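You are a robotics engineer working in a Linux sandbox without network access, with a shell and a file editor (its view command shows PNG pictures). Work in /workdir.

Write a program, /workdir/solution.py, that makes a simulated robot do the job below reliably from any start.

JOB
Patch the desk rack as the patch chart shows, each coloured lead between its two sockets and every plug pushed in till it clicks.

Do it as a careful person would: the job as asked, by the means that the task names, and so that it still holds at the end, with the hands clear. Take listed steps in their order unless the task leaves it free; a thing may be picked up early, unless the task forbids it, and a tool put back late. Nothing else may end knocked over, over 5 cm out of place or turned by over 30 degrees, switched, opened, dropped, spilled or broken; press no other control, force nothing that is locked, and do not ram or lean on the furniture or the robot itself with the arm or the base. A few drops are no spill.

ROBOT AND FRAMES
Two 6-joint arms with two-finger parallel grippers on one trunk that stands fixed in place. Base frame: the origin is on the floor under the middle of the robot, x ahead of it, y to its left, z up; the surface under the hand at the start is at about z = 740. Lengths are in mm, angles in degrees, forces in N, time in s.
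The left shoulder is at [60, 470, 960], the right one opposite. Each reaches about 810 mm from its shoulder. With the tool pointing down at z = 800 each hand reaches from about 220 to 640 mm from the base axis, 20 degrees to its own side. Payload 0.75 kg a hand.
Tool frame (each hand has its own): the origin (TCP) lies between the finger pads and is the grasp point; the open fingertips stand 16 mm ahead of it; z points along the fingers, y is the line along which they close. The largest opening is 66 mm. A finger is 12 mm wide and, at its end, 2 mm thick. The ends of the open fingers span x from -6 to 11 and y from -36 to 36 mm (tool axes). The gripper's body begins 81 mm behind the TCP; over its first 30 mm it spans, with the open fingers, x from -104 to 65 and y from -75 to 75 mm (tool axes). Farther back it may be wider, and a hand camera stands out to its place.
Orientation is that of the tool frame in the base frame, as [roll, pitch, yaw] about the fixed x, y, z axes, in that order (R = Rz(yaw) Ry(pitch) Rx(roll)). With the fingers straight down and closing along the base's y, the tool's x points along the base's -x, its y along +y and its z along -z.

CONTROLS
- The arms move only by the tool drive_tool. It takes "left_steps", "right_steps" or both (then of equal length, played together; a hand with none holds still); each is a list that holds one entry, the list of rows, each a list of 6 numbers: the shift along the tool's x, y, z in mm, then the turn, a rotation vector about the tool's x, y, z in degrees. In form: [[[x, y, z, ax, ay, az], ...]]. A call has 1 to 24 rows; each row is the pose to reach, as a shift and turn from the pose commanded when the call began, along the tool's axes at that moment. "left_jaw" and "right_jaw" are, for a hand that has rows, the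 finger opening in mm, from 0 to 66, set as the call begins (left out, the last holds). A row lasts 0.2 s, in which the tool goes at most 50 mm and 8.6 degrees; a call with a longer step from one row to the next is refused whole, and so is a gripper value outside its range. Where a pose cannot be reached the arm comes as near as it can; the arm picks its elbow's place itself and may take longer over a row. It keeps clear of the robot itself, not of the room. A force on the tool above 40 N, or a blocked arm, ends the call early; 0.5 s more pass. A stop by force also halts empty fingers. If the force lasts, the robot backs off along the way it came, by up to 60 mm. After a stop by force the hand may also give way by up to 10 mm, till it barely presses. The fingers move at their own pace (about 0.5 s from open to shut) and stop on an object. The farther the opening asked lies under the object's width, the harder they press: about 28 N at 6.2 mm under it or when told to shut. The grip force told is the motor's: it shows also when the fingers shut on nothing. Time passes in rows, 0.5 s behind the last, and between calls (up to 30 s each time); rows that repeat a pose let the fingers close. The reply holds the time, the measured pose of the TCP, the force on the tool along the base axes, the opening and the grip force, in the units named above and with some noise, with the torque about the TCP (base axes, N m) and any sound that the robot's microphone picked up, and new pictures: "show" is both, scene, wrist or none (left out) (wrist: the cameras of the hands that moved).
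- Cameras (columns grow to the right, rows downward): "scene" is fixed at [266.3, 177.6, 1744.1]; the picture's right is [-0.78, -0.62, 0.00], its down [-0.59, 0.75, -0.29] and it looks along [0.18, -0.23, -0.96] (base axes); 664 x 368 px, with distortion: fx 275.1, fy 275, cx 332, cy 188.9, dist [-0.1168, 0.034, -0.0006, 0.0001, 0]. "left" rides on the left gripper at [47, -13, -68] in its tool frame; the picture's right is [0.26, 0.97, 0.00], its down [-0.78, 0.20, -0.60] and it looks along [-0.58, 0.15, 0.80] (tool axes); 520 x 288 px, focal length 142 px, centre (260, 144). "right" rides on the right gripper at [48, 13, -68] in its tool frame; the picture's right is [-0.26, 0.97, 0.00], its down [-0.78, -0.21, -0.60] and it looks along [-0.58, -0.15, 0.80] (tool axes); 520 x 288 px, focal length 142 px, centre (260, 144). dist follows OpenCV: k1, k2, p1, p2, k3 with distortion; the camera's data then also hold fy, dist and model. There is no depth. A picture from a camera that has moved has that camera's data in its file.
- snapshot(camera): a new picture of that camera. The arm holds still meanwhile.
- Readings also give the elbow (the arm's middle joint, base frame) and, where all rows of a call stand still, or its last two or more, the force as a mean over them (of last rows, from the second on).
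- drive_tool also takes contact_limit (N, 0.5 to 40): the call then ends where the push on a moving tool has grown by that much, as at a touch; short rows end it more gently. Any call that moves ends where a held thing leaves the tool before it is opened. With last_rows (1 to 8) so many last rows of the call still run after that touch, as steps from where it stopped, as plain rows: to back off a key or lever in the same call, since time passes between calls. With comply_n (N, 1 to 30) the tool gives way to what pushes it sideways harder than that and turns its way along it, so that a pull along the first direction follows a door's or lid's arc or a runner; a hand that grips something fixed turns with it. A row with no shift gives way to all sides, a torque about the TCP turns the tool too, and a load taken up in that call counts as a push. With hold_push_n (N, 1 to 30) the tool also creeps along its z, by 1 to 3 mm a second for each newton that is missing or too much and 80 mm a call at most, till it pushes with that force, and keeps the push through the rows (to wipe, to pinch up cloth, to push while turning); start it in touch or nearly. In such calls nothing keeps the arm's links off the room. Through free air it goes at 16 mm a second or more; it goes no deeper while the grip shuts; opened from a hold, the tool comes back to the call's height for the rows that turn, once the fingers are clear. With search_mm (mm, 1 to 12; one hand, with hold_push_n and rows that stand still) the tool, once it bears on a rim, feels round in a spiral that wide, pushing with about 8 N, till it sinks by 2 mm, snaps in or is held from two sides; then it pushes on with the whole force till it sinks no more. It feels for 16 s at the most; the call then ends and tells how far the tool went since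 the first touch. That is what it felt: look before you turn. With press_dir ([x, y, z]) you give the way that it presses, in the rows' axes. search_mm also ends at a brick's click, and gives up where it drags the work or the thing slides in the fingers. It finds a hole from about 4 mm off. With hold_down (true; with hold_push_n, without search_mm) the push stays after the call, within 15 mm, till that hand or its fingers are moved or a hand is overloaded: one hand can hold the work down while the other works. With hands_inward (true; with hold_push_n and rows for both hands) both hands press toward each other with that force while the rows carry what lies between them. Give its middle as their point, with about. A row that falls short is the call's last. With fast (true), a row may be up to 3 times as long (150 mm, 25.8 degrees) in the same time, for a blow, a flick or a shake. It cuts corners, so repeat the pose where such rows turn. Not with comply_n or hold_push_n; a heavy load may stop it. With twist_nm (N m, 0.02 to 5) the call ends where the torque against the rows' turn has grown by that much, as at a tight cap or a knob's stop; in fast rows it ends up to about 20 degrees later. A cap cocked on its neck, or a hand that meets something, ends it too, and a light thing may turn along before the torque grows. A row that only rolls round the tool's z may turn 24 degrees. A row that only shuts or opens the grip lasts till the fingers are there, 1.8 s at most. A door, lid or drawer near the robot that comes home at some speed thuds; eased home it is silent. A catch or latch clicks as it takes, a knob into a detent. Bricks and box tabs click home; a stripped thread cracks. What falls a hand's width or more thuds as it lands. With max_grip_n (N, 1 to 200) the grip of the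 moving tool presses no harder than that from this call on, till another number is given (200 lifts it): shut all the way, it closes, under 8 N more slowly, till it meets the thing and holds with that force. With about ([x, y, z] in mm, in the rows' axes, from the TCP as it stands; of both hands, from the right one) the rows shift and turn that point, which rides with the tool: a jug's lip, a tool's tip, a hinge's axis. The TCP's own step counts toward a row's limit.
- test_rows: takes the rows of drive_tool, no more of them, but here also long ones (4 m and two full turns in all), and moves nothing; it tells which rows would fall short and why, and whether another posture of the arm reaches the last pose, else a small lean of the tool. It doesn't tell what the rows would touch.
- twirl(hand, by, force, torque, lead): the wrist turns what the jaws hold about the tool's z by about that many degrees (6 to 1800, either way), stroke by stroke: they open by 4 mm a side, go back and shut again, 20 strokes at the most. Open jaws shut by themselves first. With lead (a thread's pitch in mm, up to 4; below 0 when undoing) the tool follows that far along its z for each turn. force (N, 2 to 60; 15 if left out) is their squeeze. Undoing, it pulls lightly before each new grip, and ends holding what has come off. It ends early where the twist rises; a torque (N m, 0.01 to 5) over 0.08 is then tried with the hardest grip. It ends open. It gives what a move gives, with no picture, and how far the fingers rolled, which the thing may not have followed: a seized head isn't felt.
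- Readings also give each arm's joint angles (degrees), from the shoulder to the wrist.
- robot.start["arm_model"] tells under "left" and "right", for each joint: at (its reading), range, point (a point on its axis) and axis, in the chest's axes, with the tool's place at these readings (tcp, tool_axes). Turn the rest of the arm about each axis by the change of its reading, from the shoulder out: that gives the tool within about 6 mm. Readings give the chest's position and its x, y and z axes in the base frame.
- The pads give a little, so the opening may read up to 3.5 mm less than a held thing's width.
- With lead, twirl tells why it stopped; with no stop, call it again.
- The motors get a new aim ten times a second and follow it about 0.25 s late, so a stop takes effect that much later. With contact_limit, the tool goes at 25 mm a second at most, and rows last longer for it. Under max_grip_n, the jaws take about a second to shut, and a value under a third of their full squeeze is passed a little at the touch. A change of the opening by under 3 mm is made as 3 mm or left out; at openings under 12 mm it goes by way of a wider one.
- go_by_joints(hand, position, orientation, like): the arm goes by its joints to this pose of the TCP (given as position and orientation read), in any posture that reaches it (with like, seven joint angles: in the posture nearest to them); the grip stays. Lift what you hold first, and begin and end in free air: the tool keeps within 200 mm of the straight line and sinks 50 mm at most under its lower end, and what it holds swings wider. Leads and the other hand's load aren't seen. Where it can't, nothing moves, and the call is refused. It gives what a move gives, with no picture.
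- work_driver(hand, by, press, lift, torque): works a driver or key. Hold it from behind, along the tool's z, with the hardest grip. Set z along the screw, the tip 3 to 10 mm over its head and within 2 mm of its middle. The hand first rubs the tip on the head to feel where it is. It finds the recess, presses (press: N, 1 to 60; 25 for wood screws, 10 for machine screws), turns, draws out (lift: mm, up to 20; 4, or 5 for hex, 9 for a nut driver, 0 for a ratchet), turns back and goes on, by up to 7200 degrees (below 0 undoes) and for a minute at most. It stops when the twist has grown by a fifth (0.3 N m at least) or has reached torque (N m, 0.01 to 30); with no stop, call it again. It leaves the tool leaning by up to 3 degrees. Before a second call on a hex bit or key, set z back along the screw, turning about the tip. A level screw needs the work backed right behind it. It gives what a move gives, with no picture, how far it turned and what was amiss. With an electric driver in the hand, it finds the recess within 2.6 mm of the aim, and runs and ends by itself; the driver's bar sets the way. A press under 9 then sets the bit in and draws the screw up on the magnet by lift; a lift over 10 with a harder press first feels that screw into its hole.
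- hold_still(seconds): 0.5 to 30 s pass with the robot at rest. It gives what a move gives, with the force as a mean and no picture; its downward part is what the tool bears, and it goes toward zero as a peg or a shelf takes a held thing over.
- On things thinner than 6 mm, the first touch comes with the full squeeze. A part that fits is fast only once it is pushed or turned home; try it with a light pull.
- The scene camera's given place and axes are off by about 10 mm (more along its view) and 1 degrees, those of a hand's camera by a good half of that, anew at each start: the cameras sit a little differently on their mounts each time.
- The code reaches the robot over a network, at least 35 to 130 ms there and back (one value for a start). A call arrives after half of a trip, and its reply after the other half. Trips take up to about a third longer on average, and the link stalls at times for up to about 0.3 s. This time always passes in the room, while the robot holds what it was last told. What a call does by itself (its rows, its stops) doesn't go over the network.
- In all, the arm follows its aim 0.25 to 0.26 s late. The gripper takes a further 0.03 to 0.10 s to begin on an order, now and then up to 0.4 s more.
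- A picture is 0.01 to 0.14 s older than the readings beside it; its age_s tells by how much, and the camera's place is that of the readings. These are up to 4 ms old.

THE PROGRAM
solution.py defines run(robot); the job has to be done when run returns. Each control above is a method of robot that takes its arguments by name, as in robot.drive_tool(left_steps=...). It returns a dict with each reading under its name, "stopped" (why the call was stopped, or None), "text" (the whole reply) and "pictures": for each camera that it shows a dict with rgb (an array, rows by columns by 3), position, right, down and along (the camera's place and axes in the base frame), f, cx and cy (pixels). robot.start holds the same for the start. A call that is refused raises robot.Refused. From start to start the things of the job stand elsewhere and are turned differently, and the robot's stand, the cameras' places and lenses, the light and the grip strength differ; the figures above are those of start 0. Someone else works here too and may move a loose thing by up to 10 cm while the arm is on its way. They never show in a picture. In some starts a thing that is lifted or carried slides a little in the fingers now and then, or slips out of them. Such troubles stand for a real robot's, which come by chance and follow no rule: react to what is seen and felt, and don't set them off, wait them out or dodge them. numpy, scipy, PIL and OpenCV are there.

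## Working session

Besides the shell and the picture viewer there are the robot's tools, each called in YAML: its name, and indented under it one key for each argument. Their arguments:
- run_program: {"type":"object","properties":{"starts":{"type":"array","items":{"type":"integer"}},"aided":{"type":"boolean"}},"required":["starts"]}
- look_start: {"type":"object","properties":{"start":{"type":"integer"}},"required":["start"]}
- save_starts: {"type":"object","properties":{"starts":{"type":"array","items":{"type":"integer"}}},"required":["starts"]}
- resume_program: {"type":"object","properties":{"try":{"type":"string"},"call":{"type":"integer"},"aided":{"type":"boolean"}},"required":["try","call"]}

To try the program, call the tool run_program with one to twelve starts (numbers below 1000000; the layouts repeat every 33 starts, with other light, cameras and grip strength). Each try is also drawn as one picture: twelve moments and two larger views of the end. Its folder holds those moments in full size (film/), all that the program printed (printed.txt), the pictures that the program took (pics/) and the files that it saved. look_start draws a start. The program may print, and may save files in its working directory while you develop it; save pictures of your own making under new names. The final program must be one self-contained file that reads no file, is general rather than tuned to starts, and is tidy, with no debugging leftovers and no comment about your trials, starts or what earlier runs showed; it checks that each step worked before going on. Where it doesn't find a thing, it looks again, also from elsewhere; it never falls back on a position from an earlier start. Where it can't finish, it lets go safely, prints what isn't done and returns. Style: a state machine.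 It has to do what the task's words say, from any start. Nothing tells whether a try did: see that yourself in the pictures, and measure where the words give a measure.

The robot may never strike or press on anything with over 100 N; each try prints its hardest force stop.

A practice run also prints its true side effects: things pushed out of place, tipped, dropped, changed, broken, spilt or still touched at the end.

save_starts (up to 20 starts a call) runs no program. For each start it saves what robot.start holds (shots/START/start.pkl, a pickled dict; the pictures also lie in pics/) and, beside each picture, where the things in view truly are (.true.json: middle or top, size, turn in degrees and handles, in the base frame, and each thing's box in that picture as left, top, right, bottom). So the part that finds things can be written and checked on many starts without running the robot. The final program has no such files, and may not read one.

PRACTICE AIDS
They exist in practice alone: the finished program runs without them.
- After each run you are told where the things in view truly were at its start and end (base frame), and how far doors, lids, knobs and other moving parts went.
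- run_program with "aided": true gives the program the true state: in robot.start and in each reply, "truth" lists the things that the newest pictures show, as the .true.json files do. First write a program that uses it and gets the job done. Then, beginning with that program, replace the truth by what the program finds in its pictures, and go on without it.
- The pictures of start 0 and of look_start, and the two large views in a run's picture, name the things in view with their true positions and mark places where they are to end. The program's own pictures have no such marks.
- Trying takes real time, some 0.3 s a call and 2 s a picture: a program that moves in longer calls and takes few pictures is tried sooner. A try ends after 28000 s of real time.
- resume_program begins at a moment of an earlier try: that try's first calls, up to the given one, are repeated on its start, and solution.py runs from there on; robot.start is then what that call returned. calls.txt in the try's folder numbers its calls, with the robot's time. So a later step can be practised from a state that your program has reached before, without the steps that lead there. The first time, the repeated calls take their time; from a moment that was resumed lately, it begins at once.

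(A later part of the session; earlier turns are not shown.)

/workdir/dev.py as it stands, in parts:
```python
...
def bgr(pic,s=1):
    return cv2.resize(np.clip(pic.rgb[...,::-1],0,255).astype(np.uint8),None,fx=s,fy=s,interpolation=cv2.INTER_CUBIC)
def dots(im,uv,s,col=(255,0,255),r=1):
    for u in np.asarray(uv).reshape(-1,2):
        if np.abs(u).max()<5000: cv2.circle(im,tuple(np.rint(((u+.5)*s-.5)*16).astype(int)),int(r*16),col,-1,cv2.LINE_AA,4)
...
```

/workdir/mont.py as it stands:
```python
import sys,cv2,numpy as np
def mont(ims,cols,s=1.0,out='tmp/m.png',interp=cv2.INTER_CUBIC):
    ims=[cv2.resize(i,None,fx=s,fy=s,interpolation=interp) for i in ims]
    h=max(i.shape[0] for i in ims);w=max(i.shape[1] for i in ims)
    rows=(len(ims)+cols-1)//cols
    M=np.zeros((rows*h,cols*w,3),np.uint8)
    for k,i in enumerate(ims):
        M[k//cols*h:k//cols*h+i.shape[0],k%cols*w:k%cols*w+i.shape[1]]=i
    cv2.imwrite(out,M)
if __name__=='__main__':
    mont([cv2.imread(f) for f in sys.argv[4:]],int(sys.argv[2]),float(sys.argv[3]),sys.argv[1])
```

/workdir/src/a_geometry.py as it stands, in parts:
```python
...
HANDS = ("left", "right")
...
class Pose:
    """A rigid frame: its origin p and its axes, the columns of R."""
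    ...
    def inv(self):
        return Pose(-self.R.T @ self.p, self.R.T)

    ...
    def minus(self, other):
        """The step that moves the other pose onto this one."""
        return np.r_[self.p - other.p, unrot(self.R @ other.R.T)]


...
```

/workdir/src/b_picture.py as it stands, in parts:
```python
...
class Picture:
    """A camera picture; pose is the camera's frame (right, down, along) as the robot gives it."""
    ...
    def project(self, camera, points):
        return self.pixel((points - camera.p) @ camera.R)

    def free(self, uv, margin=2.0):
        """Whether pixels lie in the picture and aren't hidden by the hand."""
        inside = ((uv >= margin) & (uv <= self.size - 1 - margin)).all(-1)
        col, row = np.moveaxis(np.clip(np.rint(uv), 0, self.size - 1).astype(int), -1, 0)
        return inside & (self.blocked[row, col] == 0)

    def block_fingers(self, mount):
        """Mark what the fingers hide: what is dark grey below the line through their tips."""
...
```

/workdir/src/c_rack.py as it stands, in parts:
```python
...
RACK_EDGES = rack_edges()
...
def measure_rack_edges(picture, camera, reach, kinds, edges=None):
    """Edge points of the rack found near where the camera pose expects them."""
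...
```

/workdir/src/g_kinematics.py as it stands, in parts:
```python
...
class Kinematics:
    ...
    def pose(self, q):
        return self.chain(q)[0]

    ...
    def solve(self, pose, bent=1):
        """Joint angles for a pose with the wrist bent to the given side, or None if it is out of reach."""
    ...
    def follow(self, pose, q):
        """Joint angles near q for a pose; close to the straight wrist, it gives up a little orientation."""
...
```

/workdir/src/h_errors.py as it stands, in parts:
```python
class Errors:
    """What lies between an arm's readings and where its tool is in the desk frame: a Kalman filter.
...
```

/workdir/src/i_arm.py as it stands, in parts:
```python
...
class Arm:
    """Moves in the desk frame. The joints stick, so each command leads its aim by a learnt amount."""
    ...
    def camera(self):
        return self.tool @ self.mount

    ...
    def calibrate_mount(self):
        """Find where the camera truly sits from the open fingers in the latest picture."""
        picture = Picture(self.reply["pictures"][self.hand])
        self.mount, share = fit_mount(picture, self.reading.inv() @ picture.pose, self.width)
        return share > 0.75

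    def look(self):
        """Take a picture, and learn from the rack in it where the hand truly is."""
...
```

View /workdir/tmp/m.png

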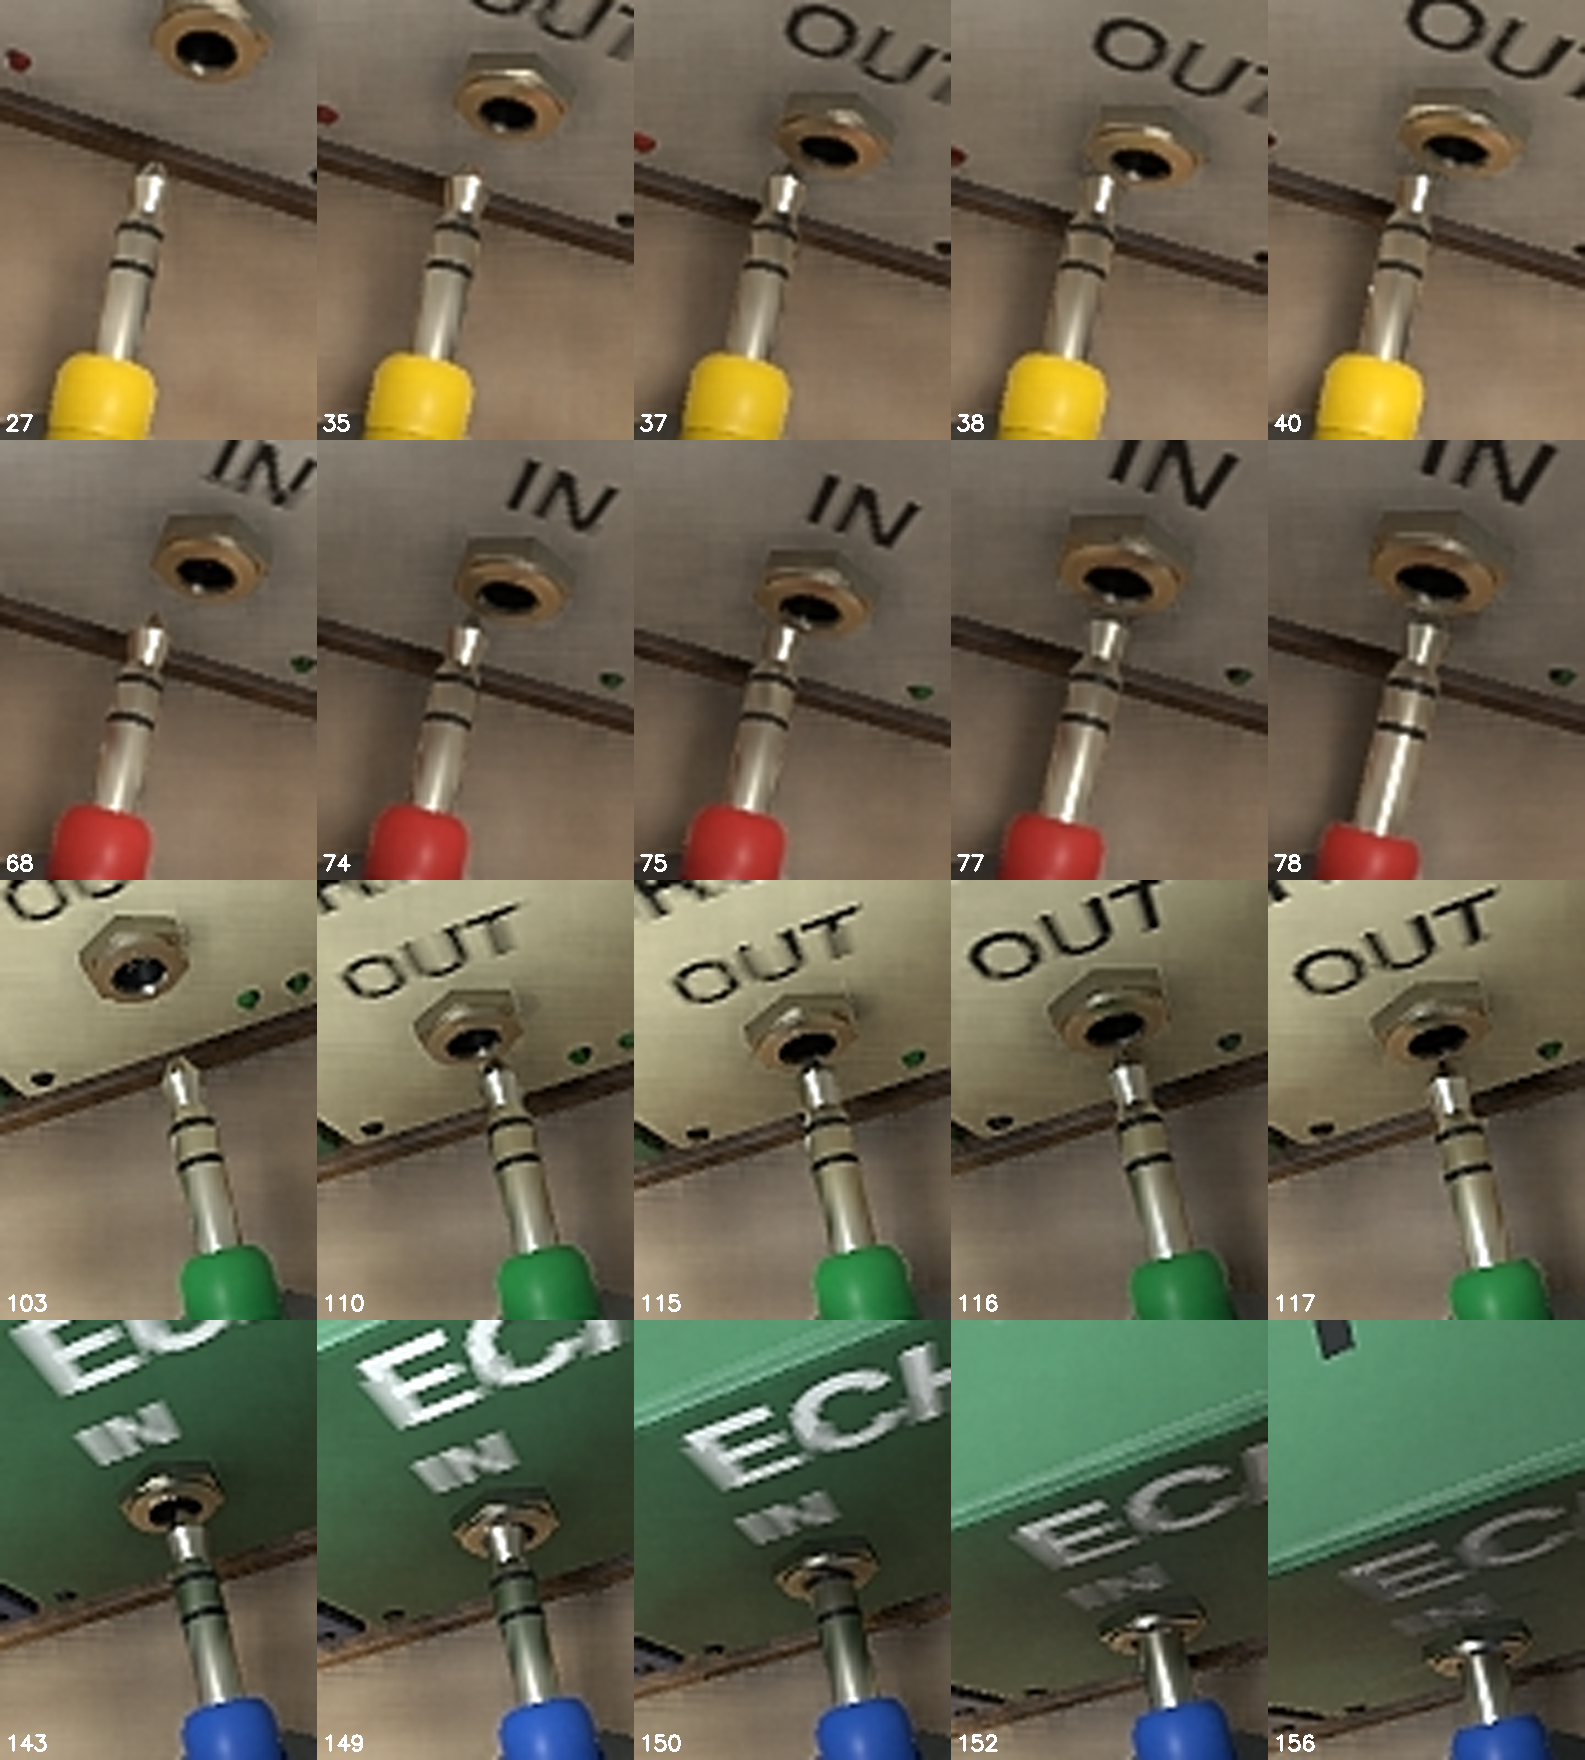

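```bash
cd /workdir; cat runs/008_start10/pics/037_left.json; cat > rp.py <<'E'
from dev import *
import dev
def load_pic(f):
    d=json.load(open(f[:-4]+'.json')); d['rgb']=cv2.imread(f)[...,::-1].copy(); return d
class FakeRobot:
    def __init__(s,start): s.start=start
E
cat > r1.py <<'E'
from rp import *
st=pickle.load(open('shots/10/start.pkl','rb')); dev.LOG=lambda *a,**k:None
org=np.array([561.66,5.64,738.]); out={}
for h in HANDS:
    a=Arm(FakeRobot(st),h); nom=a.reading.inv()@Picture(st['pictures'][h]).pose
    a.calibrate_mount(); print(h,a.mount.minus(nom)); a.errors=Errors(a.kinematics,org,15); a.look()
    for f in sorted(glob.glob(f'runs/008_start10/pics/*_{h}.png'))[1:]:
        d=load_pic(f); rd=Picture(d).pose@nom.inv(); a.q=a.kinematics.follow(rd,a.kinematics.solve(rd,1)); a.reply={'pictures':{h:d}}
        pr=a.camera; a.look(); n=int(f.split('/')[-1][:3]); out[n]=dict(h=h,f=f,q=a.q.copy(),cam=(a.camera.p,a.camera.R),mount=(a.mount.p,a.mount.R),read=(rd.p,rd.R),score=a.rack_score)
        print(n,round(a.rack_score),a.camera.p,a.camera.minus(pr))
pickle.dump(out,open('tmp/r8.pkl','wb'))
E
python3 r1.py
```

```text
{"position": [516.6, 183.5, 859.9], "right": [0.2196, -0.9633, 0.1544], "down": [-0.9611, -0.1866, 0.2033], "along": [-0.1671, -0.1931, -0.9669], "f": 141.5, "cx": 260.0, "cy": 144.0, "age_s": 0.037}left [-5.72  0.49  4.17  0.12 -0.25 -0.02]
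7 294 [-158.59  246.12  228.13] [ 0.48  4.84 -1.52  0.3   0.18 -0.44]
9 274 [-128.77   85.69  216.08] [ 2.37 -0.5  -0.01 -0.14  0.3   0.15]
10 231 [-139.77  182.63  182.07] [ 0.25  0.39  0.82  0.16  0.15 -0.11]
11 147 [-184.73  152.45  226.77] [0.14 0.34 1.4  0.07 0.09 0.04]
13 0 [-157.21  267.66  134.85] [-0.23 -0.23 -0.27 -0.1   0.07  0.03]
14 0 [-154.4   264.36  109.14] [-0.05 -0.04 -0.06 -0.02  0.02  0.01]
15 0 [-156.47  267.16   94.95] [-0.03 -0.02 -0.03 -0.01  0.01  0.  ]
17 0 [-156.24  266.62   95.45] [-0.01 -0.   -0.01 -0.    0.    0.  ]
18 0 [-157.67  268.06  135.92] [-0.03 -0.03 -0.03 -0.01  0.01  0.  ]
19 70 [-65.25 192.93 120.51] [ 2.41 -1.3   2.94 -0.18 -0.57 -0.21]
27 80 [-51.32 192.1  121.38] [-0.09 -0.41  0.24 -0.08 -0.02 -0.  ]
35 86 [-43.83 191.76 121.79] [-0.27 -0.15  0.29 -0.05 -0.06 -0.02]
37 92 [-38.77 192.45 119.98] [-0.   -0.44 -0.04 -0.03 -0.01  0.01]
38 95 [-36.06 191.11 118.2 ] [-0.08  0.18  0.11 -0.   -0.04  0.02]
40 79 [-34.53 189.82 115.48] [-0.27  0.01  0.39 -0.05 -0.02  0.01]
41 89 [-31.86 190.25 116.73] [ 0.02 -0.17 -0.43  0.   -0.02 -0.02]
42 161 [-51.5  193.24 152.19] [-0.37  2.15 -4.56  0.53  0.47  0.18]
45 156 [-184.48  207.84  230.29] [-0.95  0.62  1.67  0.03  0.13  0.05]
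46 49 [-99.58 136.01 138.8 ] [ 1.25 -1.6   3.54 -0.34 -0.42 -0.21]
48 0 [-101.1   134.39  110.01] [-0.13  0.14 -0.43  0.02  0.04  0.02]
49 0 [-100.74  133.59   97.64] [-0.07  0.08 -0.23  0.01  0.02  0.01]
50 0 [-100.45  133.82   97.72] [-0.04  0.04 -0.11  0.01  0.01  0.01]
52 47 [-99.35 134.49 134.36] [ 0.83  0.53  0.42 -0.01 -0.06  0.12]
53 59 [-68.08 252.98 121.99] [-0.29 -1.54  0.04 -0.16 -0.08 -0.18]
61 80 [-51.26 257.41 121.15] [ 0.12 -0.79  0.01 -0.1  -0.05 -0.03]
68 80 [-44.43 257.33 120.18] [ 0.12  0.22 -0.32 -0.03  0.03  0.02]
74 82 [-39.8  255.06 119.53] [-0.51 -1.37  0.59 -0.16 -0.04 -0.15]
75 81 [-36.01 252.97 117.31] [ 0.44  0.18 -0.38 -0.07  0.02  0.07]
77 73 [-34.23 250.51 111.15] [-0.28 -0.23  0.35 -0.01  0.01  0.  ]
78 66 [-31.78 248.74 107.8 ] [ 0.02  0.27 -0.57  0.03  0.02  0.01]
79 65 [-29.92 248.79 109.48] [ 0.23 -0.25  0.39 -0.09 -0.08  0.01]
81 96 [-48.17 251.14 147.32] [ 0.58  1.85 -1.2   0.27  0.12  0.07]
right [-4.74 -0.73  4.18  0.71 -0.5   0.49]
85 294 [-157.46 -244.96  247.42] [ 0.24 -5.5  17.67 -0.29 -1.61 -2.18]
86 281 [-130.79  -85.49  221.97] [ 1.56  0.38  2.72  0.02  0.87 -0.15]
88 246 [-140.81 -182.49  186.2 ] [-0.04 -0.15  2.71 -0.14  0.27  0.2 ]
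89 127 [-186.09 -261.79  231.66] [ 0.72 -0.21  3.44  0.12  0.22 -0.08]
90 79 [-120.92 -278.64  138.6 ] [ 0.48 -0.28 -1.26 -0.21  0.14  0.19]
91 51 [-122.54 -276.02  105.89] [-0.5   0.42 -0.97  0.08  0.08  0.02]
93 40 [-121.52 -275.92   93.45] [-0.02  0.01 -0.13 -0.01  0.01  0.  ]
94 35 [-121.32 -276.92   93.37] [ 0.04  0.01 -0.04 -0.01 -0.    0.  ]
95 78 [-122.11 -278.02  130.65] [ 0.39 -0.67  1.45 -0.06 -0.12  0.05]
96 57 [ -68.73 -320.7   118.5 ] [ 0.49  1.05 -2.08  0.33  0.26 -0.29]
103 75 [ -52.8  -325.07  123.76] [-0.82 -1.74  1.66 -0.08 -0.01 -0.05]
110 103 [ -43.67 -324.88  122.66] [ 0.03 -0.17  0.14 -0.01  0.02  0.01]
115 98 [ -39.82 -322.25  119.93] [-0.4  -0.09 -0.08 -0.02  0.04 -0.03]
116 82 [ -37.5  -321.31  114.69] [ 0.31  0.21 -0.22 -0.03  0.02  0.  ]
117 86 [ -35.64 -320.77  115.24] [-0.26  0.07  0.09 -0.06  0.04 -0.01]
119 91 [ -32.68 -320.75  117.04] [ 0.27 -0.39 -0.07  0.01 -0.03  0.  ]
120 131 [ -49.87 -321.21  156.62] [ 0.76  0.15 -0.3  -0.01 -0.03 -0.04]
122 149 [-183.69 -154.48  230.31] [-1.37  0.2   2.2   0.27  0.19  0.1 ]
123 43 [-148.09 -173.23  142.13] [ 1.56  1.32  2.48  0.22 -0.38  0.16]
125 0 [-151.76 -173.32  110.38] [-0.28 -0.27 -0.93 -0.07  0.09 -0.01]
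126 0 [-148.37 -171.5    98.27] [-0.19 -0.18 -0.59 -0.04  0.06 -0.01]
127 0 [-148.82 -171.72   97.67] [-0.08 -0.08 -0.25 -0.02  0.02 -0.  ]
128 47 [-146.74 -170.42  140.19] [ 0.51  0.57  1.51  0.14 -0.17  0.05]
129 84 [ -64.06 -190.91  124.88] [-0.03  0.58 -0.52  0.21  0.02 -0.1 ]
136 92 [ -49.88 -193.73  127.55] [ 0.33  0.27 -0.34  0.1  -0.04 -0.01]
143 97 [ -42.28 -193.78  128.89] [-0.51  0.12  0.96 -0.   -0.03 -0.04]
149 90 [ -37.08 -192.01  127.15] [ 0.2  -0.22 -0.02 -0.05 -0.   -0.02]
150 77 [ -31.51 -193.2   126.69] [-0.23 -0.75  0.47 -0.04 -0.   -0.04]
151 97 [ -25.78 -193.11  127.11] [-0.   -0.48  0.14 -0.14  0.02  0.02]
152 87 [ -22.   -191.84  124.42] [-0.04  0.78 -0.09  0.1  -0.02  0.02]
153 90 [ -20.76 -191.18  124.  ] [-0.38  0.52 -0.44  0.04  0.05  0.01]
154 92 [ -19.63 -190.69  123.77] [ 0.12 -0.13 -0.03 -0.02 -0.01 -0.01]
156 81 [ -17.68 -190.56  123.05] [-0.08 -0.39  0.09 -0.06  0.   -0.08]
157 87 [ -16.58 -188.15  124.79] [ 0.28  0.31 -0.2   0.05 -0.06  0.  ]
158 151 [ -39.04 -193.25  161.54] [-1.89 -1.83 -3.5   0.    0.24  0.04]
```

```bash
cd /workdir; cat > r2.py <<'E'
from rp import *
O=pickle.load(open('tmp/r8.pkl','rb')); ims=[]
for n in (37,74):
    o=O[n]; pic=Picture(load_pic(o['f'])); cam=Pose(*o['cam']); mount=Pose(*o['mount']); pic.block_fingers(mount)
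    im=bgr(pic,4); pts=RACK_EDGES[0]; dots(im,pic.project(cam,pts),4,(255,0,255),2)
    idx,found,nr,er=measure_rack_edges(pic,cam,1.5,range(6)); dots(im,found,4,(0,255,0),2)
    ims.append(im[:620,300:])
mont(ims,1,1)
E
python3 r2.py
```

```text
(no output)
```

View /workdir/tmp/m.png

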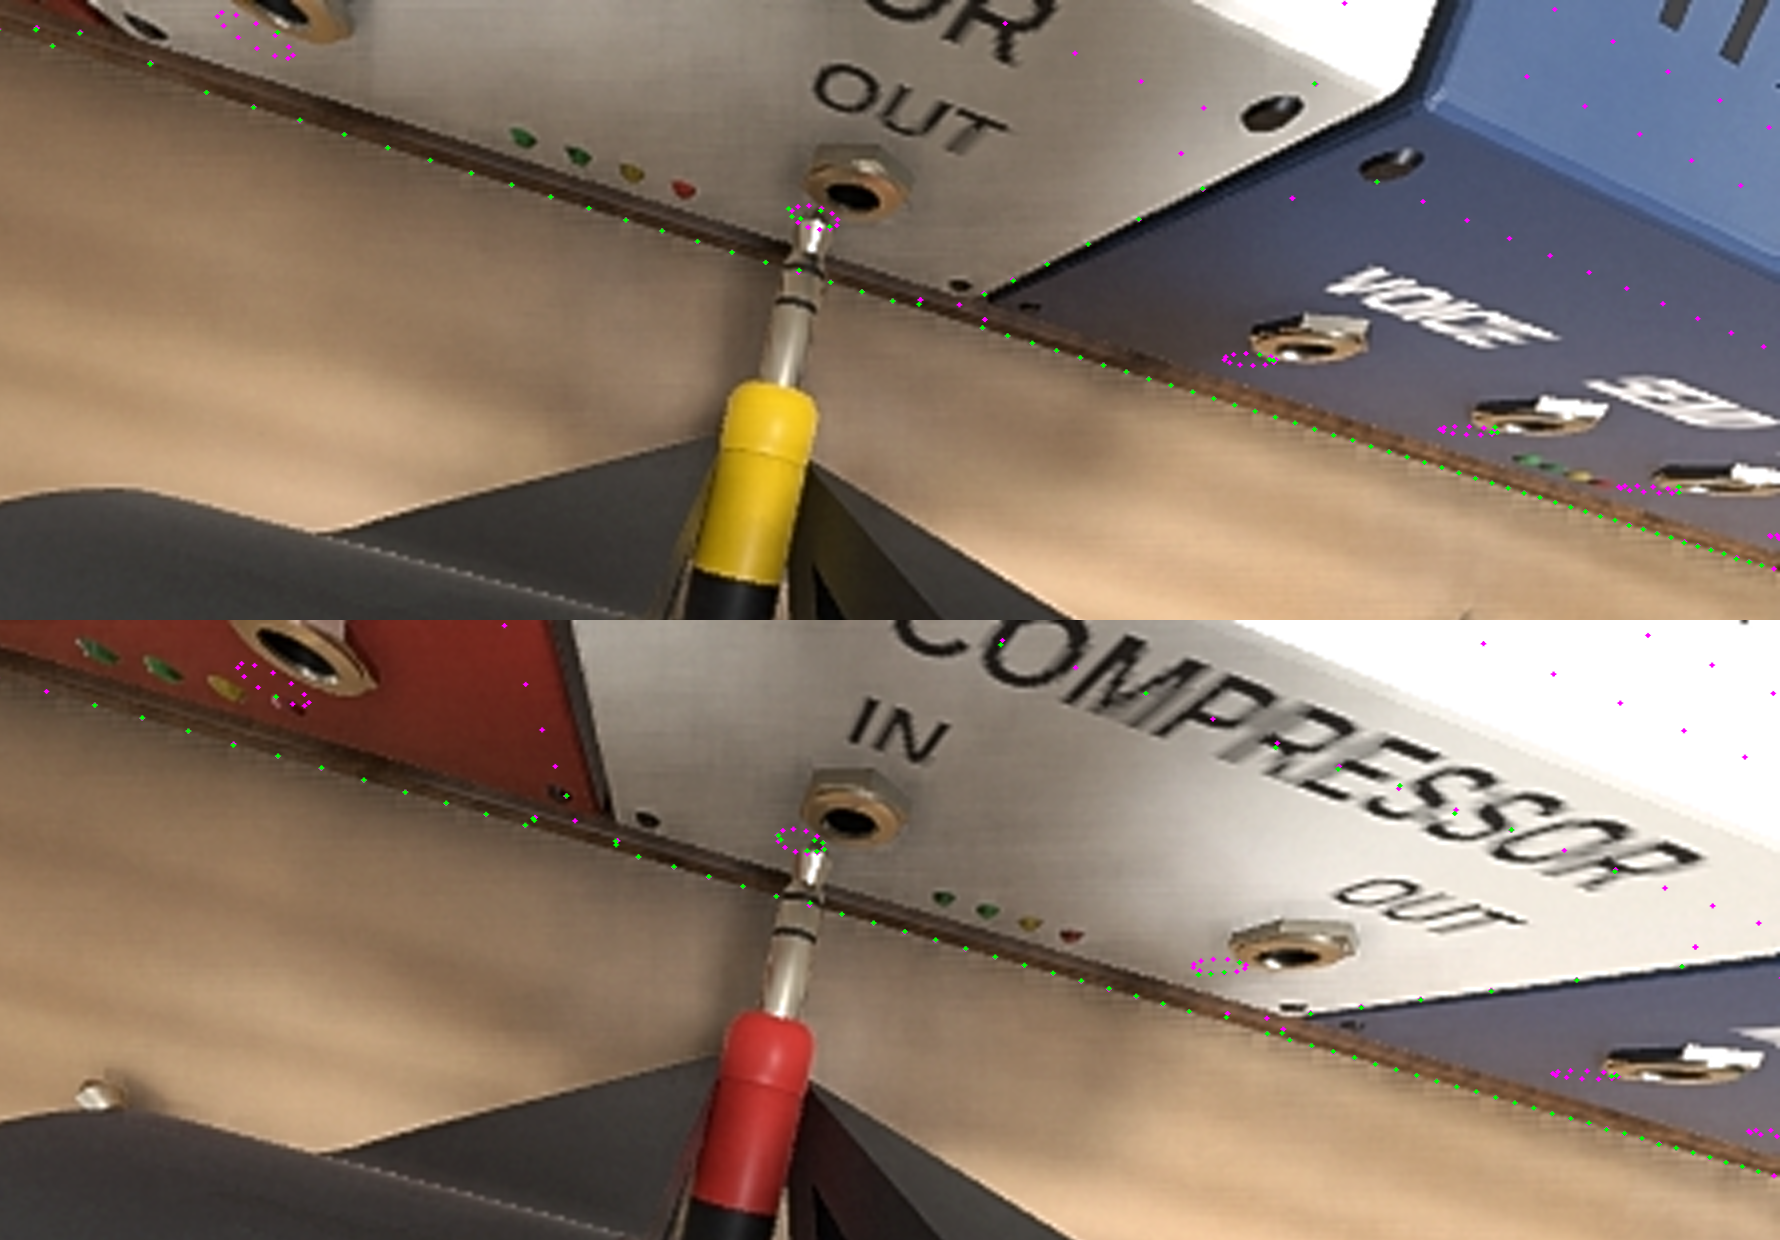

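```bash
cd /workdir; cat ba2.py | head -60; python3 - <<'E'
import pickle
from dev import *
V=pickle.load(open('tmp/V3.pkl','rb')); print(type(V),len(V)); v=V[0] if isinstance(V,list) else list(V.values())[0]; print({k:type(x) for k,x in v.items()} if isinstance(v,dict) else v)
E
ls runs
```

```text
from dev import *
import dev
from t3 import ORG
V=[v for v in pickle.load(open('tmp/V2.pkl','rb')) if v['n']>50 and v['tag']!='push']
fixed=['foot','fx']+sys.argv[1:]
names=[k for k in RACK if k not in fixed]; m=dict(RACK); m.update({'top': 69.82, 'depth': 60.7, 'b1': 141.03, 'b2': 279.1, 'b3': 391.93, 'v0': 12.92, 'v1': 49.21, 'inset': 6.9, 'c1': 210.1, 'c2': 335.82, 's0': 11.56, 's1': 64.62, 'sx': -0.22, 'sz': 35.68, 'nut': 2.23, 'hole': 3.42, 'p0': 50.28, 'p1': 34.19, 'p2': 25.38})
keys=sorted({(v['run'].split('start')[1],v['h']) for v in V})
ER={k:Errors([v for v in V if v['h']==k[1] and v['run'].endswith('start'+k[0])][0]['kin'],ORG[k[0]],40) for k in keys}
nn_=len(names);N=nn_+30*len(keys)
white=np.array([.15,.2,.2,.3,.3,.3])
for it in range(7):
    E=rack_edges(m); dev.RACK_EDGES=E
    dP=[(rack_edges({**m,k:m[k]+.01})[0]-E[0]) for k in names]
    H=np.zeros((N,N));g=np.zeros(N);rs=[];ks=[];H[:nn_,:nn_]=np.eye(nn_)*.3;back=[]
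    for j,k in enumerate(keys):
        s=slice(nn_+30*j,nn_+30*j+30); P=np.linalg.inv(ER[k].cover); P[18:24,18:24]*=1e4; H[s,s]+=P; g[s]+=P@ER[k].state
    for v in V:
        k=(v['run'].split('start')[1],v['h']);j=keys.index(k);cam=v['cam']
        idx,f,nn,e=measure_rack_edges(v['pic'],cam,1.5,range(6),E)
        res=lambda c,P:((v['pic'].project(c,P)-f)*nn).sum(1)/e
        r=res(cam,E[0][idx]); A=np.stack([(res(cam.moved(.01*k),E[0][idx])-r)*100 for k in np.eye(6)],1); B=np.zeros((len(r),N));B[:,:nn_]=np.stack([(res(cam,(E[0]+d)[idx])-r)*100 for d in dP],1)
        w=.3/(1+(r/1.5)**2); rs.append(r*e);ks.append(E[3][idx])
        c0,_,sl=ER[k].expect(v['q'],v['mount']); C=sl[:,18:24]@np.diag(white**2)@sl[:,18:24].T+np.diag([.2,.2,.2,.05,.05,.05])**2; Lc=np.linalg.inv(np.linalg.cholesky(C))
        B2=np.zeros((6,N));B2[:,nn_+30*j:nn_+30*j+30]=-Lc@sl; r2=Lc@cam.minus(c0); v['dq']=np.linalg.solve(sl[:,18:24].T@sl[:,18:24]+np.eye(6)*.3,sl[:,18:24].T@cam.minus(c0)); v['d']=cam.minus(c0)
        A=np.vstack([A,Lc]);B=np.vstack([B,B2]);r=np.r_[r,r2];w=np.r_[w,np.ones(6)/(1+(r2@r2/30 if it>1 else 0))]
        AA=A.T@(A*w[:,None]); AB=A.T@(B*w[:,None])
        H+=B.T@(B*w[:,None])-AB.T@np.linalg.solve(AA,AB); g+=B.T@(w*r)-AB.T@np.linalg.solve(AA,A.T@(w*r)); back.append((AA,AB,A.T@(w*r)))
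    d=-np.linalg.solve(H,g)
    for k,x in zip(names,d): m[k]+=x
    for j,k in enumerate(keys): ER[k].state+=d[nn_+30*j:nn_+30*j+30]
    for v,(AA,AB,Ar) in zip(V,back): v['cam']=v['cam'].moved(-np.linalg.solve(AA,Ar+AB@d))
    rs=np.concatenate(rs);ks=np.concatenate(ks)
    if it%2==0:print({k:round(float(x),2) for k,x in m.items()},[round(float(np.median(np.abs(rs[ks==k]))),2) for k in range(6)],(np.abs(rs)<.6).sum())
print(dict(zip(names,np.sqrt(np.diag(np.linalg.inv(H))).round(2).tolist())))
for k in keys: print(k,np.delete(ER[k].state.reshape(5,6),3,0))
for v in V: print(v['run'][:3],v['i'],v['h'][0],v['tag'],v['n'],v['d'],v['dq'])
pickle.dump(V,open('tmp/V3.pkl','wb'));pickle.dump(ER,open('tmp/ER.pkl','wb'))
<class 'list'> 61
{'run': <class 'str'>, 'i': <class 'int'>, 'h': <class 'str'>, 'tag': <class 'str'>, 'pic': <class 'dev.Picture'>, 'q': <class 'numpy.ndarray'>, 'mount': <class 'dev.Pose'>, 'kin': <class 'dev.Kinematics'>, 'rep': <class 'dict'>, 'cam': <class 'dev.Pose'>, 'n': <class 'int'>, 'cov': <class 'numpy.ndarray'>, 'dq': <class 'numpy.ndarray'>, 'd': <class 'numpy.ndarray'>}
002_start1
004_start0
005_start0
006_start10
007_start10
008_start10
```

```bash
cd /workdir; cat > r3.py <<'E'
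from dev import *
V=pickle.load(open('tmp/V3.pkl','rb'))
for v in V: print(v['run'][:3],v['i'],v['h'][0],v['tag'],v['n'],v['cam'].p.round(0),v['cam'].R[:,2].round(1),end=' | ')
S=4;W=820*S;H=90*S
acc=np.zeros((H,W,3));ws=np.zeros((H,W))
for v in V:
    cam=v['cam'];pic=v['pic']
    i,j=np.meshgrid(np.arange(W),np.arange(H)); P=np.stack([0*i,410-i/S,80-j/S],-1)
    uv=pic.project(cam,P); im=cv2.remap(pic.rgb,uv.astype(np.float32),None,cv2.INTER_CUBIC); ok=pic.free(uv)
    a=np.gradient(uv,axis=0);b=np.gradient(uv,axis=1); res=np.abs(a[...,0]*b[...,1]-a[...,1]*b[...,0])/np.maximum(np.linalg.norm(a,axis=-1),np.linalg.norm(b,axis=-1)).clip(1e-6)*S
    w=ok*np.minimum(res,3)**10; acc+=im*w[...,None]; ws+=w
M=np.clip(acc/ws[...,None].clip(1e-30),0,255).astype(np.uint8)[...,::-1]
mont([M[:,:W//2],M[:,W//2:]],1,1.1)
E
python3 r3.py
```

```text
004 0 r start 154 [-231. -127.  344.] [ 0.6 -0.1 -0.8] | 004 0 l start 134 [-250.  112.  323.] [ 0.5  0.1 -0.8] | 004 2 l a 154 [-198.  250.  234.] [ 0.5  0.1 -0.9] | 004 3 l b 115 [-162.  255.  151.] [ 0.8  0.2 -0.6] | 004 4 l c 96 [-137.  256.  108.] [ 0.9  0.2 -0.4] | 004 5 l c2 101 [-137.  255.  105.] [ 0.9  0.2 -0.4] | 004 6 l c3 109 [-139.  156.  104.] [ 0.9  0.2 -0.4] | 004 8 l e 231 [-166.  310.  242.] [ 0.1 -0.6 -0.8] | 004 10 l g 280 [-100.  285.  236.] [-0.1 -0.2 -1. ] | 004 11 l h 295 [-141.  290.  224.] [ 0.4 -0.2 -0.9] | 004 12 l i 144 [-98. 283. 167.] [-0.1 -0.2 -1. ] | 004 13 l j 212 [-39. 282. 149.] [-0.1 -0.2 -1. ] | 005 0 r start 154 [-231. -127.  344.] [ 0.6 -0.1 -0.8] | 005 0 l start 134 [-250.  112.  323.] [ 0.5  0.1 -0.8] | 005 2 l a 183 [-203.  202.  261.] [ 0.8  0.2 -0.6] | 005 8 l front 55 [-110.  221.   79.] [0.9 0.2 0.3] | 005 9 l front 76 [-113.  139.   79.] [0.9 0.2 0.2] | 005 10 l front 82 [-114.   59.   78.]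 [1.  0.2 0.2] | 005 15 l top 250 [-149.  283.  281.] [-0.1 -0.2 -1. ] | 005 16 l top 200 [-149.  185.  242.] [-0.1 -0.2 -1. ] | 005 17 l top 188 [-98. 283. 188.] [-0.1 -0.2 -1. ] | 005 18 l work 114 [-43. 402. 151.] [-0.1 -0.2 -1. ] | 005 19 l work 168 [-42. 328. 148.] [-0.1 -0.2 -1. ] | 005 20 l work 260 [-42. 254. 147.] [-0.1 -0.3 -1. ] | 005 21 l work 269 [-40. 192. 143.] [-0.1 -0.5 -0.9] | 005 22 l work 209 [-37. 126. 132.] [-0.1 -0.6 -0.8] | 005 49 l park 99 [-207.  455.  284.] [-0.3 -0.2 -0.9] | 005 50 r a 180 [-201.  -84.  251.] [ 0.8 -0.1 -0.5] | 005 57 r front 63 [-110. -103.   74.] [ 0.9 -0.1  0.3] | 005 63 r top 245 [-154. -145.  281.] [-0.1  0.1 -1. ] | 005 64 r top 242 [-155.  -49.  246.] [-0.1  0.1 -1. ] | 005 65 r top 142 [-101. -144.  177.] [-0.1  0.1 -1. ] | 005 66 r work 87 [ -48. -377.  146.] [-0.1  0.1 -1. ] | 005 67 r work 138 [ -51. -286.  144.] [-0.1  0.1 -1. ] | 005 68 r work 122 [ -47. -205.  140.] [-0.1  0.1 -1. ] | 005 69 r work 141 [ -50. -132.  141.] [-0.1  0.2 -1. ] | 005 70 r work 166 [-50. -67. 133.] [-0.1  0.4 -0.9] | 005 97 r park 64 [-215. -322.  286.] [-0.2  0.1 -1. ] | 007 0 r start 163 [-335. -117.  436.] [ 0.6 -0.1 -0.8] | 007 0 l start 136 [-271.  141.  340.] [ 0.6  0.1 -0.8] | 007 6 l finger 85 [-138.  508.  192.] [-0.3 -0.4 -0.9] | 007 12 l cal 237 [-161.  276.  239.] [ 0.3 -0.2 -0.9] | 007 13 l cal 327 [-150.   89.  231.] [ 0.3 -0.3 -0.9] | 007 14 l cal 201 [-134.  174.  177.] [ 0.1 -0.1 -1. ] | 007 15 l cal 105 [-147.  349.  152.] [ 0.1 -0.1 -1. ] | 007 16 l cal 196 [-184.  132.  201.] [ 0.1 -0.2 -1. ] | 007 17 l cal 130 [-95.  53. 157.] [ 0.1 -0.6 -0.8] | 007 18 l cal 70 [-83. 173. 125.] [-0.1 -0.1 -1. ] | 007 19 l cal 63 [-72. 304. 117.] [-0.1 -0.1 -1. ] | 007 20 l cal 149 [-61. 116. 122.] [-0.1 -0.5 -0.9] | 007 21 l cal 122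 [-61.  33. 106.] [-0.1 -0.7 -0.7] | 007 78 r finger 57 [-133. -484.  189.] [-0.4  0.3 -0.9] | 007 84 r cal 328 [-156. -250.  241.] [ 0.3  0.1 -0.9] | 007 85 r cal 393 [-148.  -69.  235.] [ 0.3  0.3 -0.9] | 007 86 r cal 231 [-129. -150.  182.] [ 0.1  0.1 -1. ] | 007 87 r cal 105 [-141. -328.  155.] [ 0.1  0.1 -1. ] | 007 88 r cal 162 [-184. -110.  207.] [ 0.1  0.2 -1. ] | 007 89 r cal 210 [-92. -34. 160.] [ 0.1  0.5 -0.8] | 007 90 r cal 67 [ -78. -151.  130.] [-0.1  0.1 -1. ] | 007 92 r cal 185 [-59. -88. 123.] [-0.1  0.4 -0.9] | 007 93 r cal 153 [-60.  -6. 111.] [-0.1  0.7 -0.7] | 
```

View /workdir/tmp/m.png

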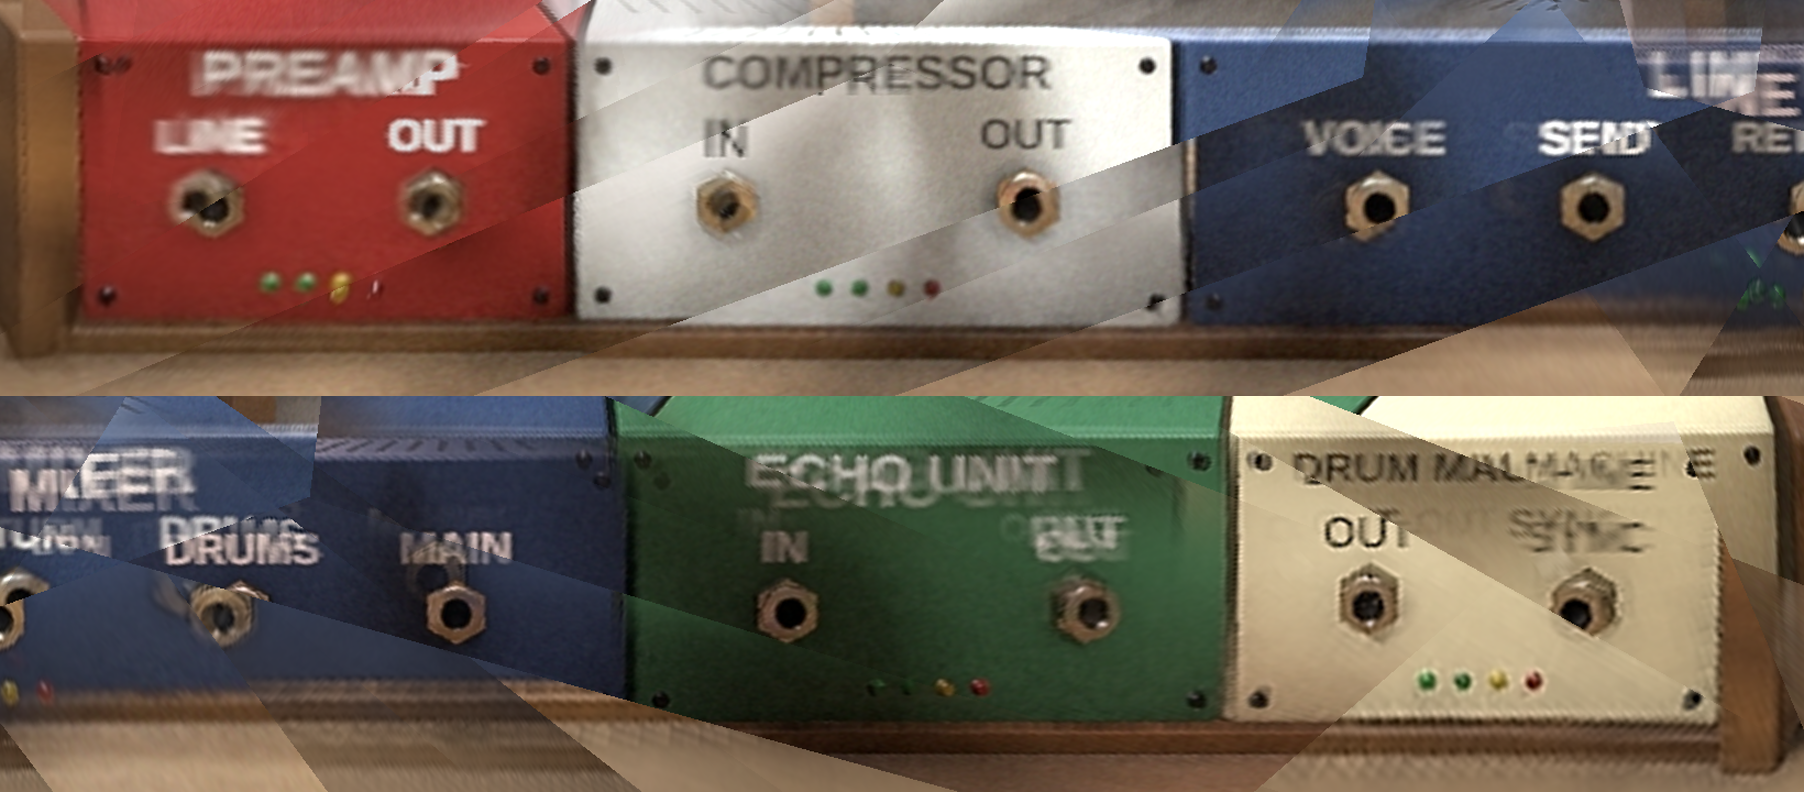

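```bash
cd /workdir; python3 - <<'E'
import json,glob
T=json.load(open(glob.glob('shots/10/pics/*scene*.true.json')[0])); print(T.keys()); 
for t in T['things']:
    if 'plug' not in t['name'] or 'yellow' in t['name']: print(t)
E
cat t3.py | head -40
cat > r4.py <<'E'
from dev import *
V=pickle.load(open('tmp/V3.pkl','rb'))
v=[v for v in V if v['run'][:3]=='005' and v['i']==9][0]; w=[v for v in V if v['run'][:3]=='004' and v['i']==4][0]
mont([bgr(v['pic'],5)[500:1150,600:2200],bgr(w['pic'],5)[300:1000,600:2200]],1,1)
E
python3 r4.py
```

```text
dict_keys(['time_s', 'things'])
{'name': 'red patch lead', 'centre': [326.0, 111.0, 746.0], 'corners': [[283.0, 159.0, 743.0], [267.0, 85.0, 746.0], [402.0, 64.0, 749.0], [414.0, 122.0, 747.0]], 'top_z': 750.0, 'box': [259, 178, 312, 212]}
{'name': 'yellow patch lead', 'centre': [284.0, 296.0, 743.0], 'corners': [[241.0, 344.0, 743.0], [225.0, 270.0, 742.0], [359.0, 253.0, 747.0], [370.0, 304.0, 747.0]], 'top_z': 747.0, 'box': [224, 135, 268, 167]}
{'name': 'yellow patch plug', 'centre': [410.0, 295.0, 747.0], 'size': [14.0, 14.0, 82.0], 'yaw': -102.0, 'tilt': 90, 'foot_top_z': [740.0, 754.0], 'box': [276, 130, 296, 137]}
{'name': 'yellow patch plug', 'centre': [399.0, 244.0, 747.0], 'size': [14.0, 14.0, 82.0], 'yaw': -102.0, 'tilt': 90, 'foot_top_z': [740.0, 754.0], 'box': [274, 144, 300, 151]}
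{'name': 'blue patch lead', 'centre': [284.0, -142.0, 743.0], 'corners': [[233.0, -102.0, 742.0], [231.0, -178.0, 742.0], [366.0, -170.0, 747.0], [367.0, -118.0, 747.0]], 'top_z': 747.0, 'box': [282, 257, 338, 297]}
{'name': 'white patch lead', 'centre': [358.0, 12.0, 744.0], 'corners': [[325.0, 67.0, 743.0], [295.0, -3.0, 743.0], [423.0, -45.0, 747.0], [444.0, 3.0, 747.0]], 'top_z': 747.0, 'box': [283, 202, 335, 237]}
{'name': 'green patch lead', 'centre': [334.0, -225.0, 744.0], 'corners': [[427.0, -212.0, 747.0], [272.0, -209.0, 743.0], [270.0, -261.0, 743.0], [403.0, -258.0, 747.0]], 'top_z': 747.0, 'box': [312, 276, 364, 322]}
from dev import *
def mask(pic,mount):
    a,b=pic.project(mount,np.array([[10,-30,17.],[10,30,17]])); j,i=np.mgrid[:288,:520]
    under=(j-a[1])>(i-a[0])*(b[1]-a[1])/(b[0]-a[0])
    dark=(pic.rgb.max(-1)<110)&(np.ptp(pic.rgb,axis=-1)<22)&under
    pic.blocked[:]=cv2.dilate(cv2.morphologyEx(dark.astype(np.uint8),cv2.MORPH_OPEN,np.ones((7,7))),np.ones((7,7)))
def views(run):
    L=pickle.load(open(f'runs/{run}/log.pkl','rb')); st=pickle.load(open(f'shots/{run.split("start")[1]}/start.pkl','rb'))
    V=[];M={};K={}
    for h in HANDS:
        pic=Picture(st['pictures'][h]); M[h]=fit_mount(pic,read_pose(st,h).inv()@pic.pose,66)[0]; K[h]=Kinematics(st,h)
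    for i,e in enumerate(L):
        for h,p in e['rep']['pictures'].items():
            if h=='scene' or 'chart' in e['tag'] or (e['tag']=='finger' and e['rep'][h+'_gripper_width']<60): continue
            pic=Picture(p); mask(pic,M[h]); q=K[h].follow(read_pose(e['rep'],h),np.array(e['rep'][h+'_joint angles'])[JOINTS])
            V.append(dict(run=run,i=i,h=h,tag=e['tag'],pic=pic,q=q,mount=M[h],kin=K[h],rep=e['rep']))
    return V
ORG={'0':[557,-62,738],'10':[555,17,738]}
if __name__=='__main__':
  out=[];ims=[];E={}
  for run in ('004_start0','005_start0','007_start10'):
    s=run.split('start')[1]
    for v in views(run):
        er=E.setdefault((s,v['h']),Errors(v['kin'],ORG[s],10)); er.arrive(v['q']); cam0,cov,_=er.expect(v['q'],v['mount']); sp=np.sqrt(np.diag(cov))+[.5,.5,.5,.15,.15,.15]
        pic=v['pic']; cam=cam0
        if sp[:3].max()>6: cam,_=match_rack_colours(pic,cam,sp)
        cam=match_rack_outline(pic,cam,sp,8 if sp[:3].max()<6 else 14)
        cam2,c2,n=fit_rack_edges(pic,cam,sp)
        if n>100: er.learn(v['q'],v['mount'],cam2,np.linalg.inv(c2)/6)
        print(run,v['i'],v['h'],v['tag'],n,cam2.minus(cam0),sp)
        v['cam']=cam2;v['n']=n;out.append(v)
        im=bgr(pic,2); dots(im,pic.project(cam2,RACK_EDGES[0]),2); ims.append(cv2.resize(im[:320],None,fx=.5,fy=.5,interpolation=cv2.INTER_AREA))
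  for k,er in E.items(): print(k,er.state.reshape(5,6))
  pickle.dump(out,open('tmp/V.pkl','wb')); mont(ims[-30:],3,1)
```

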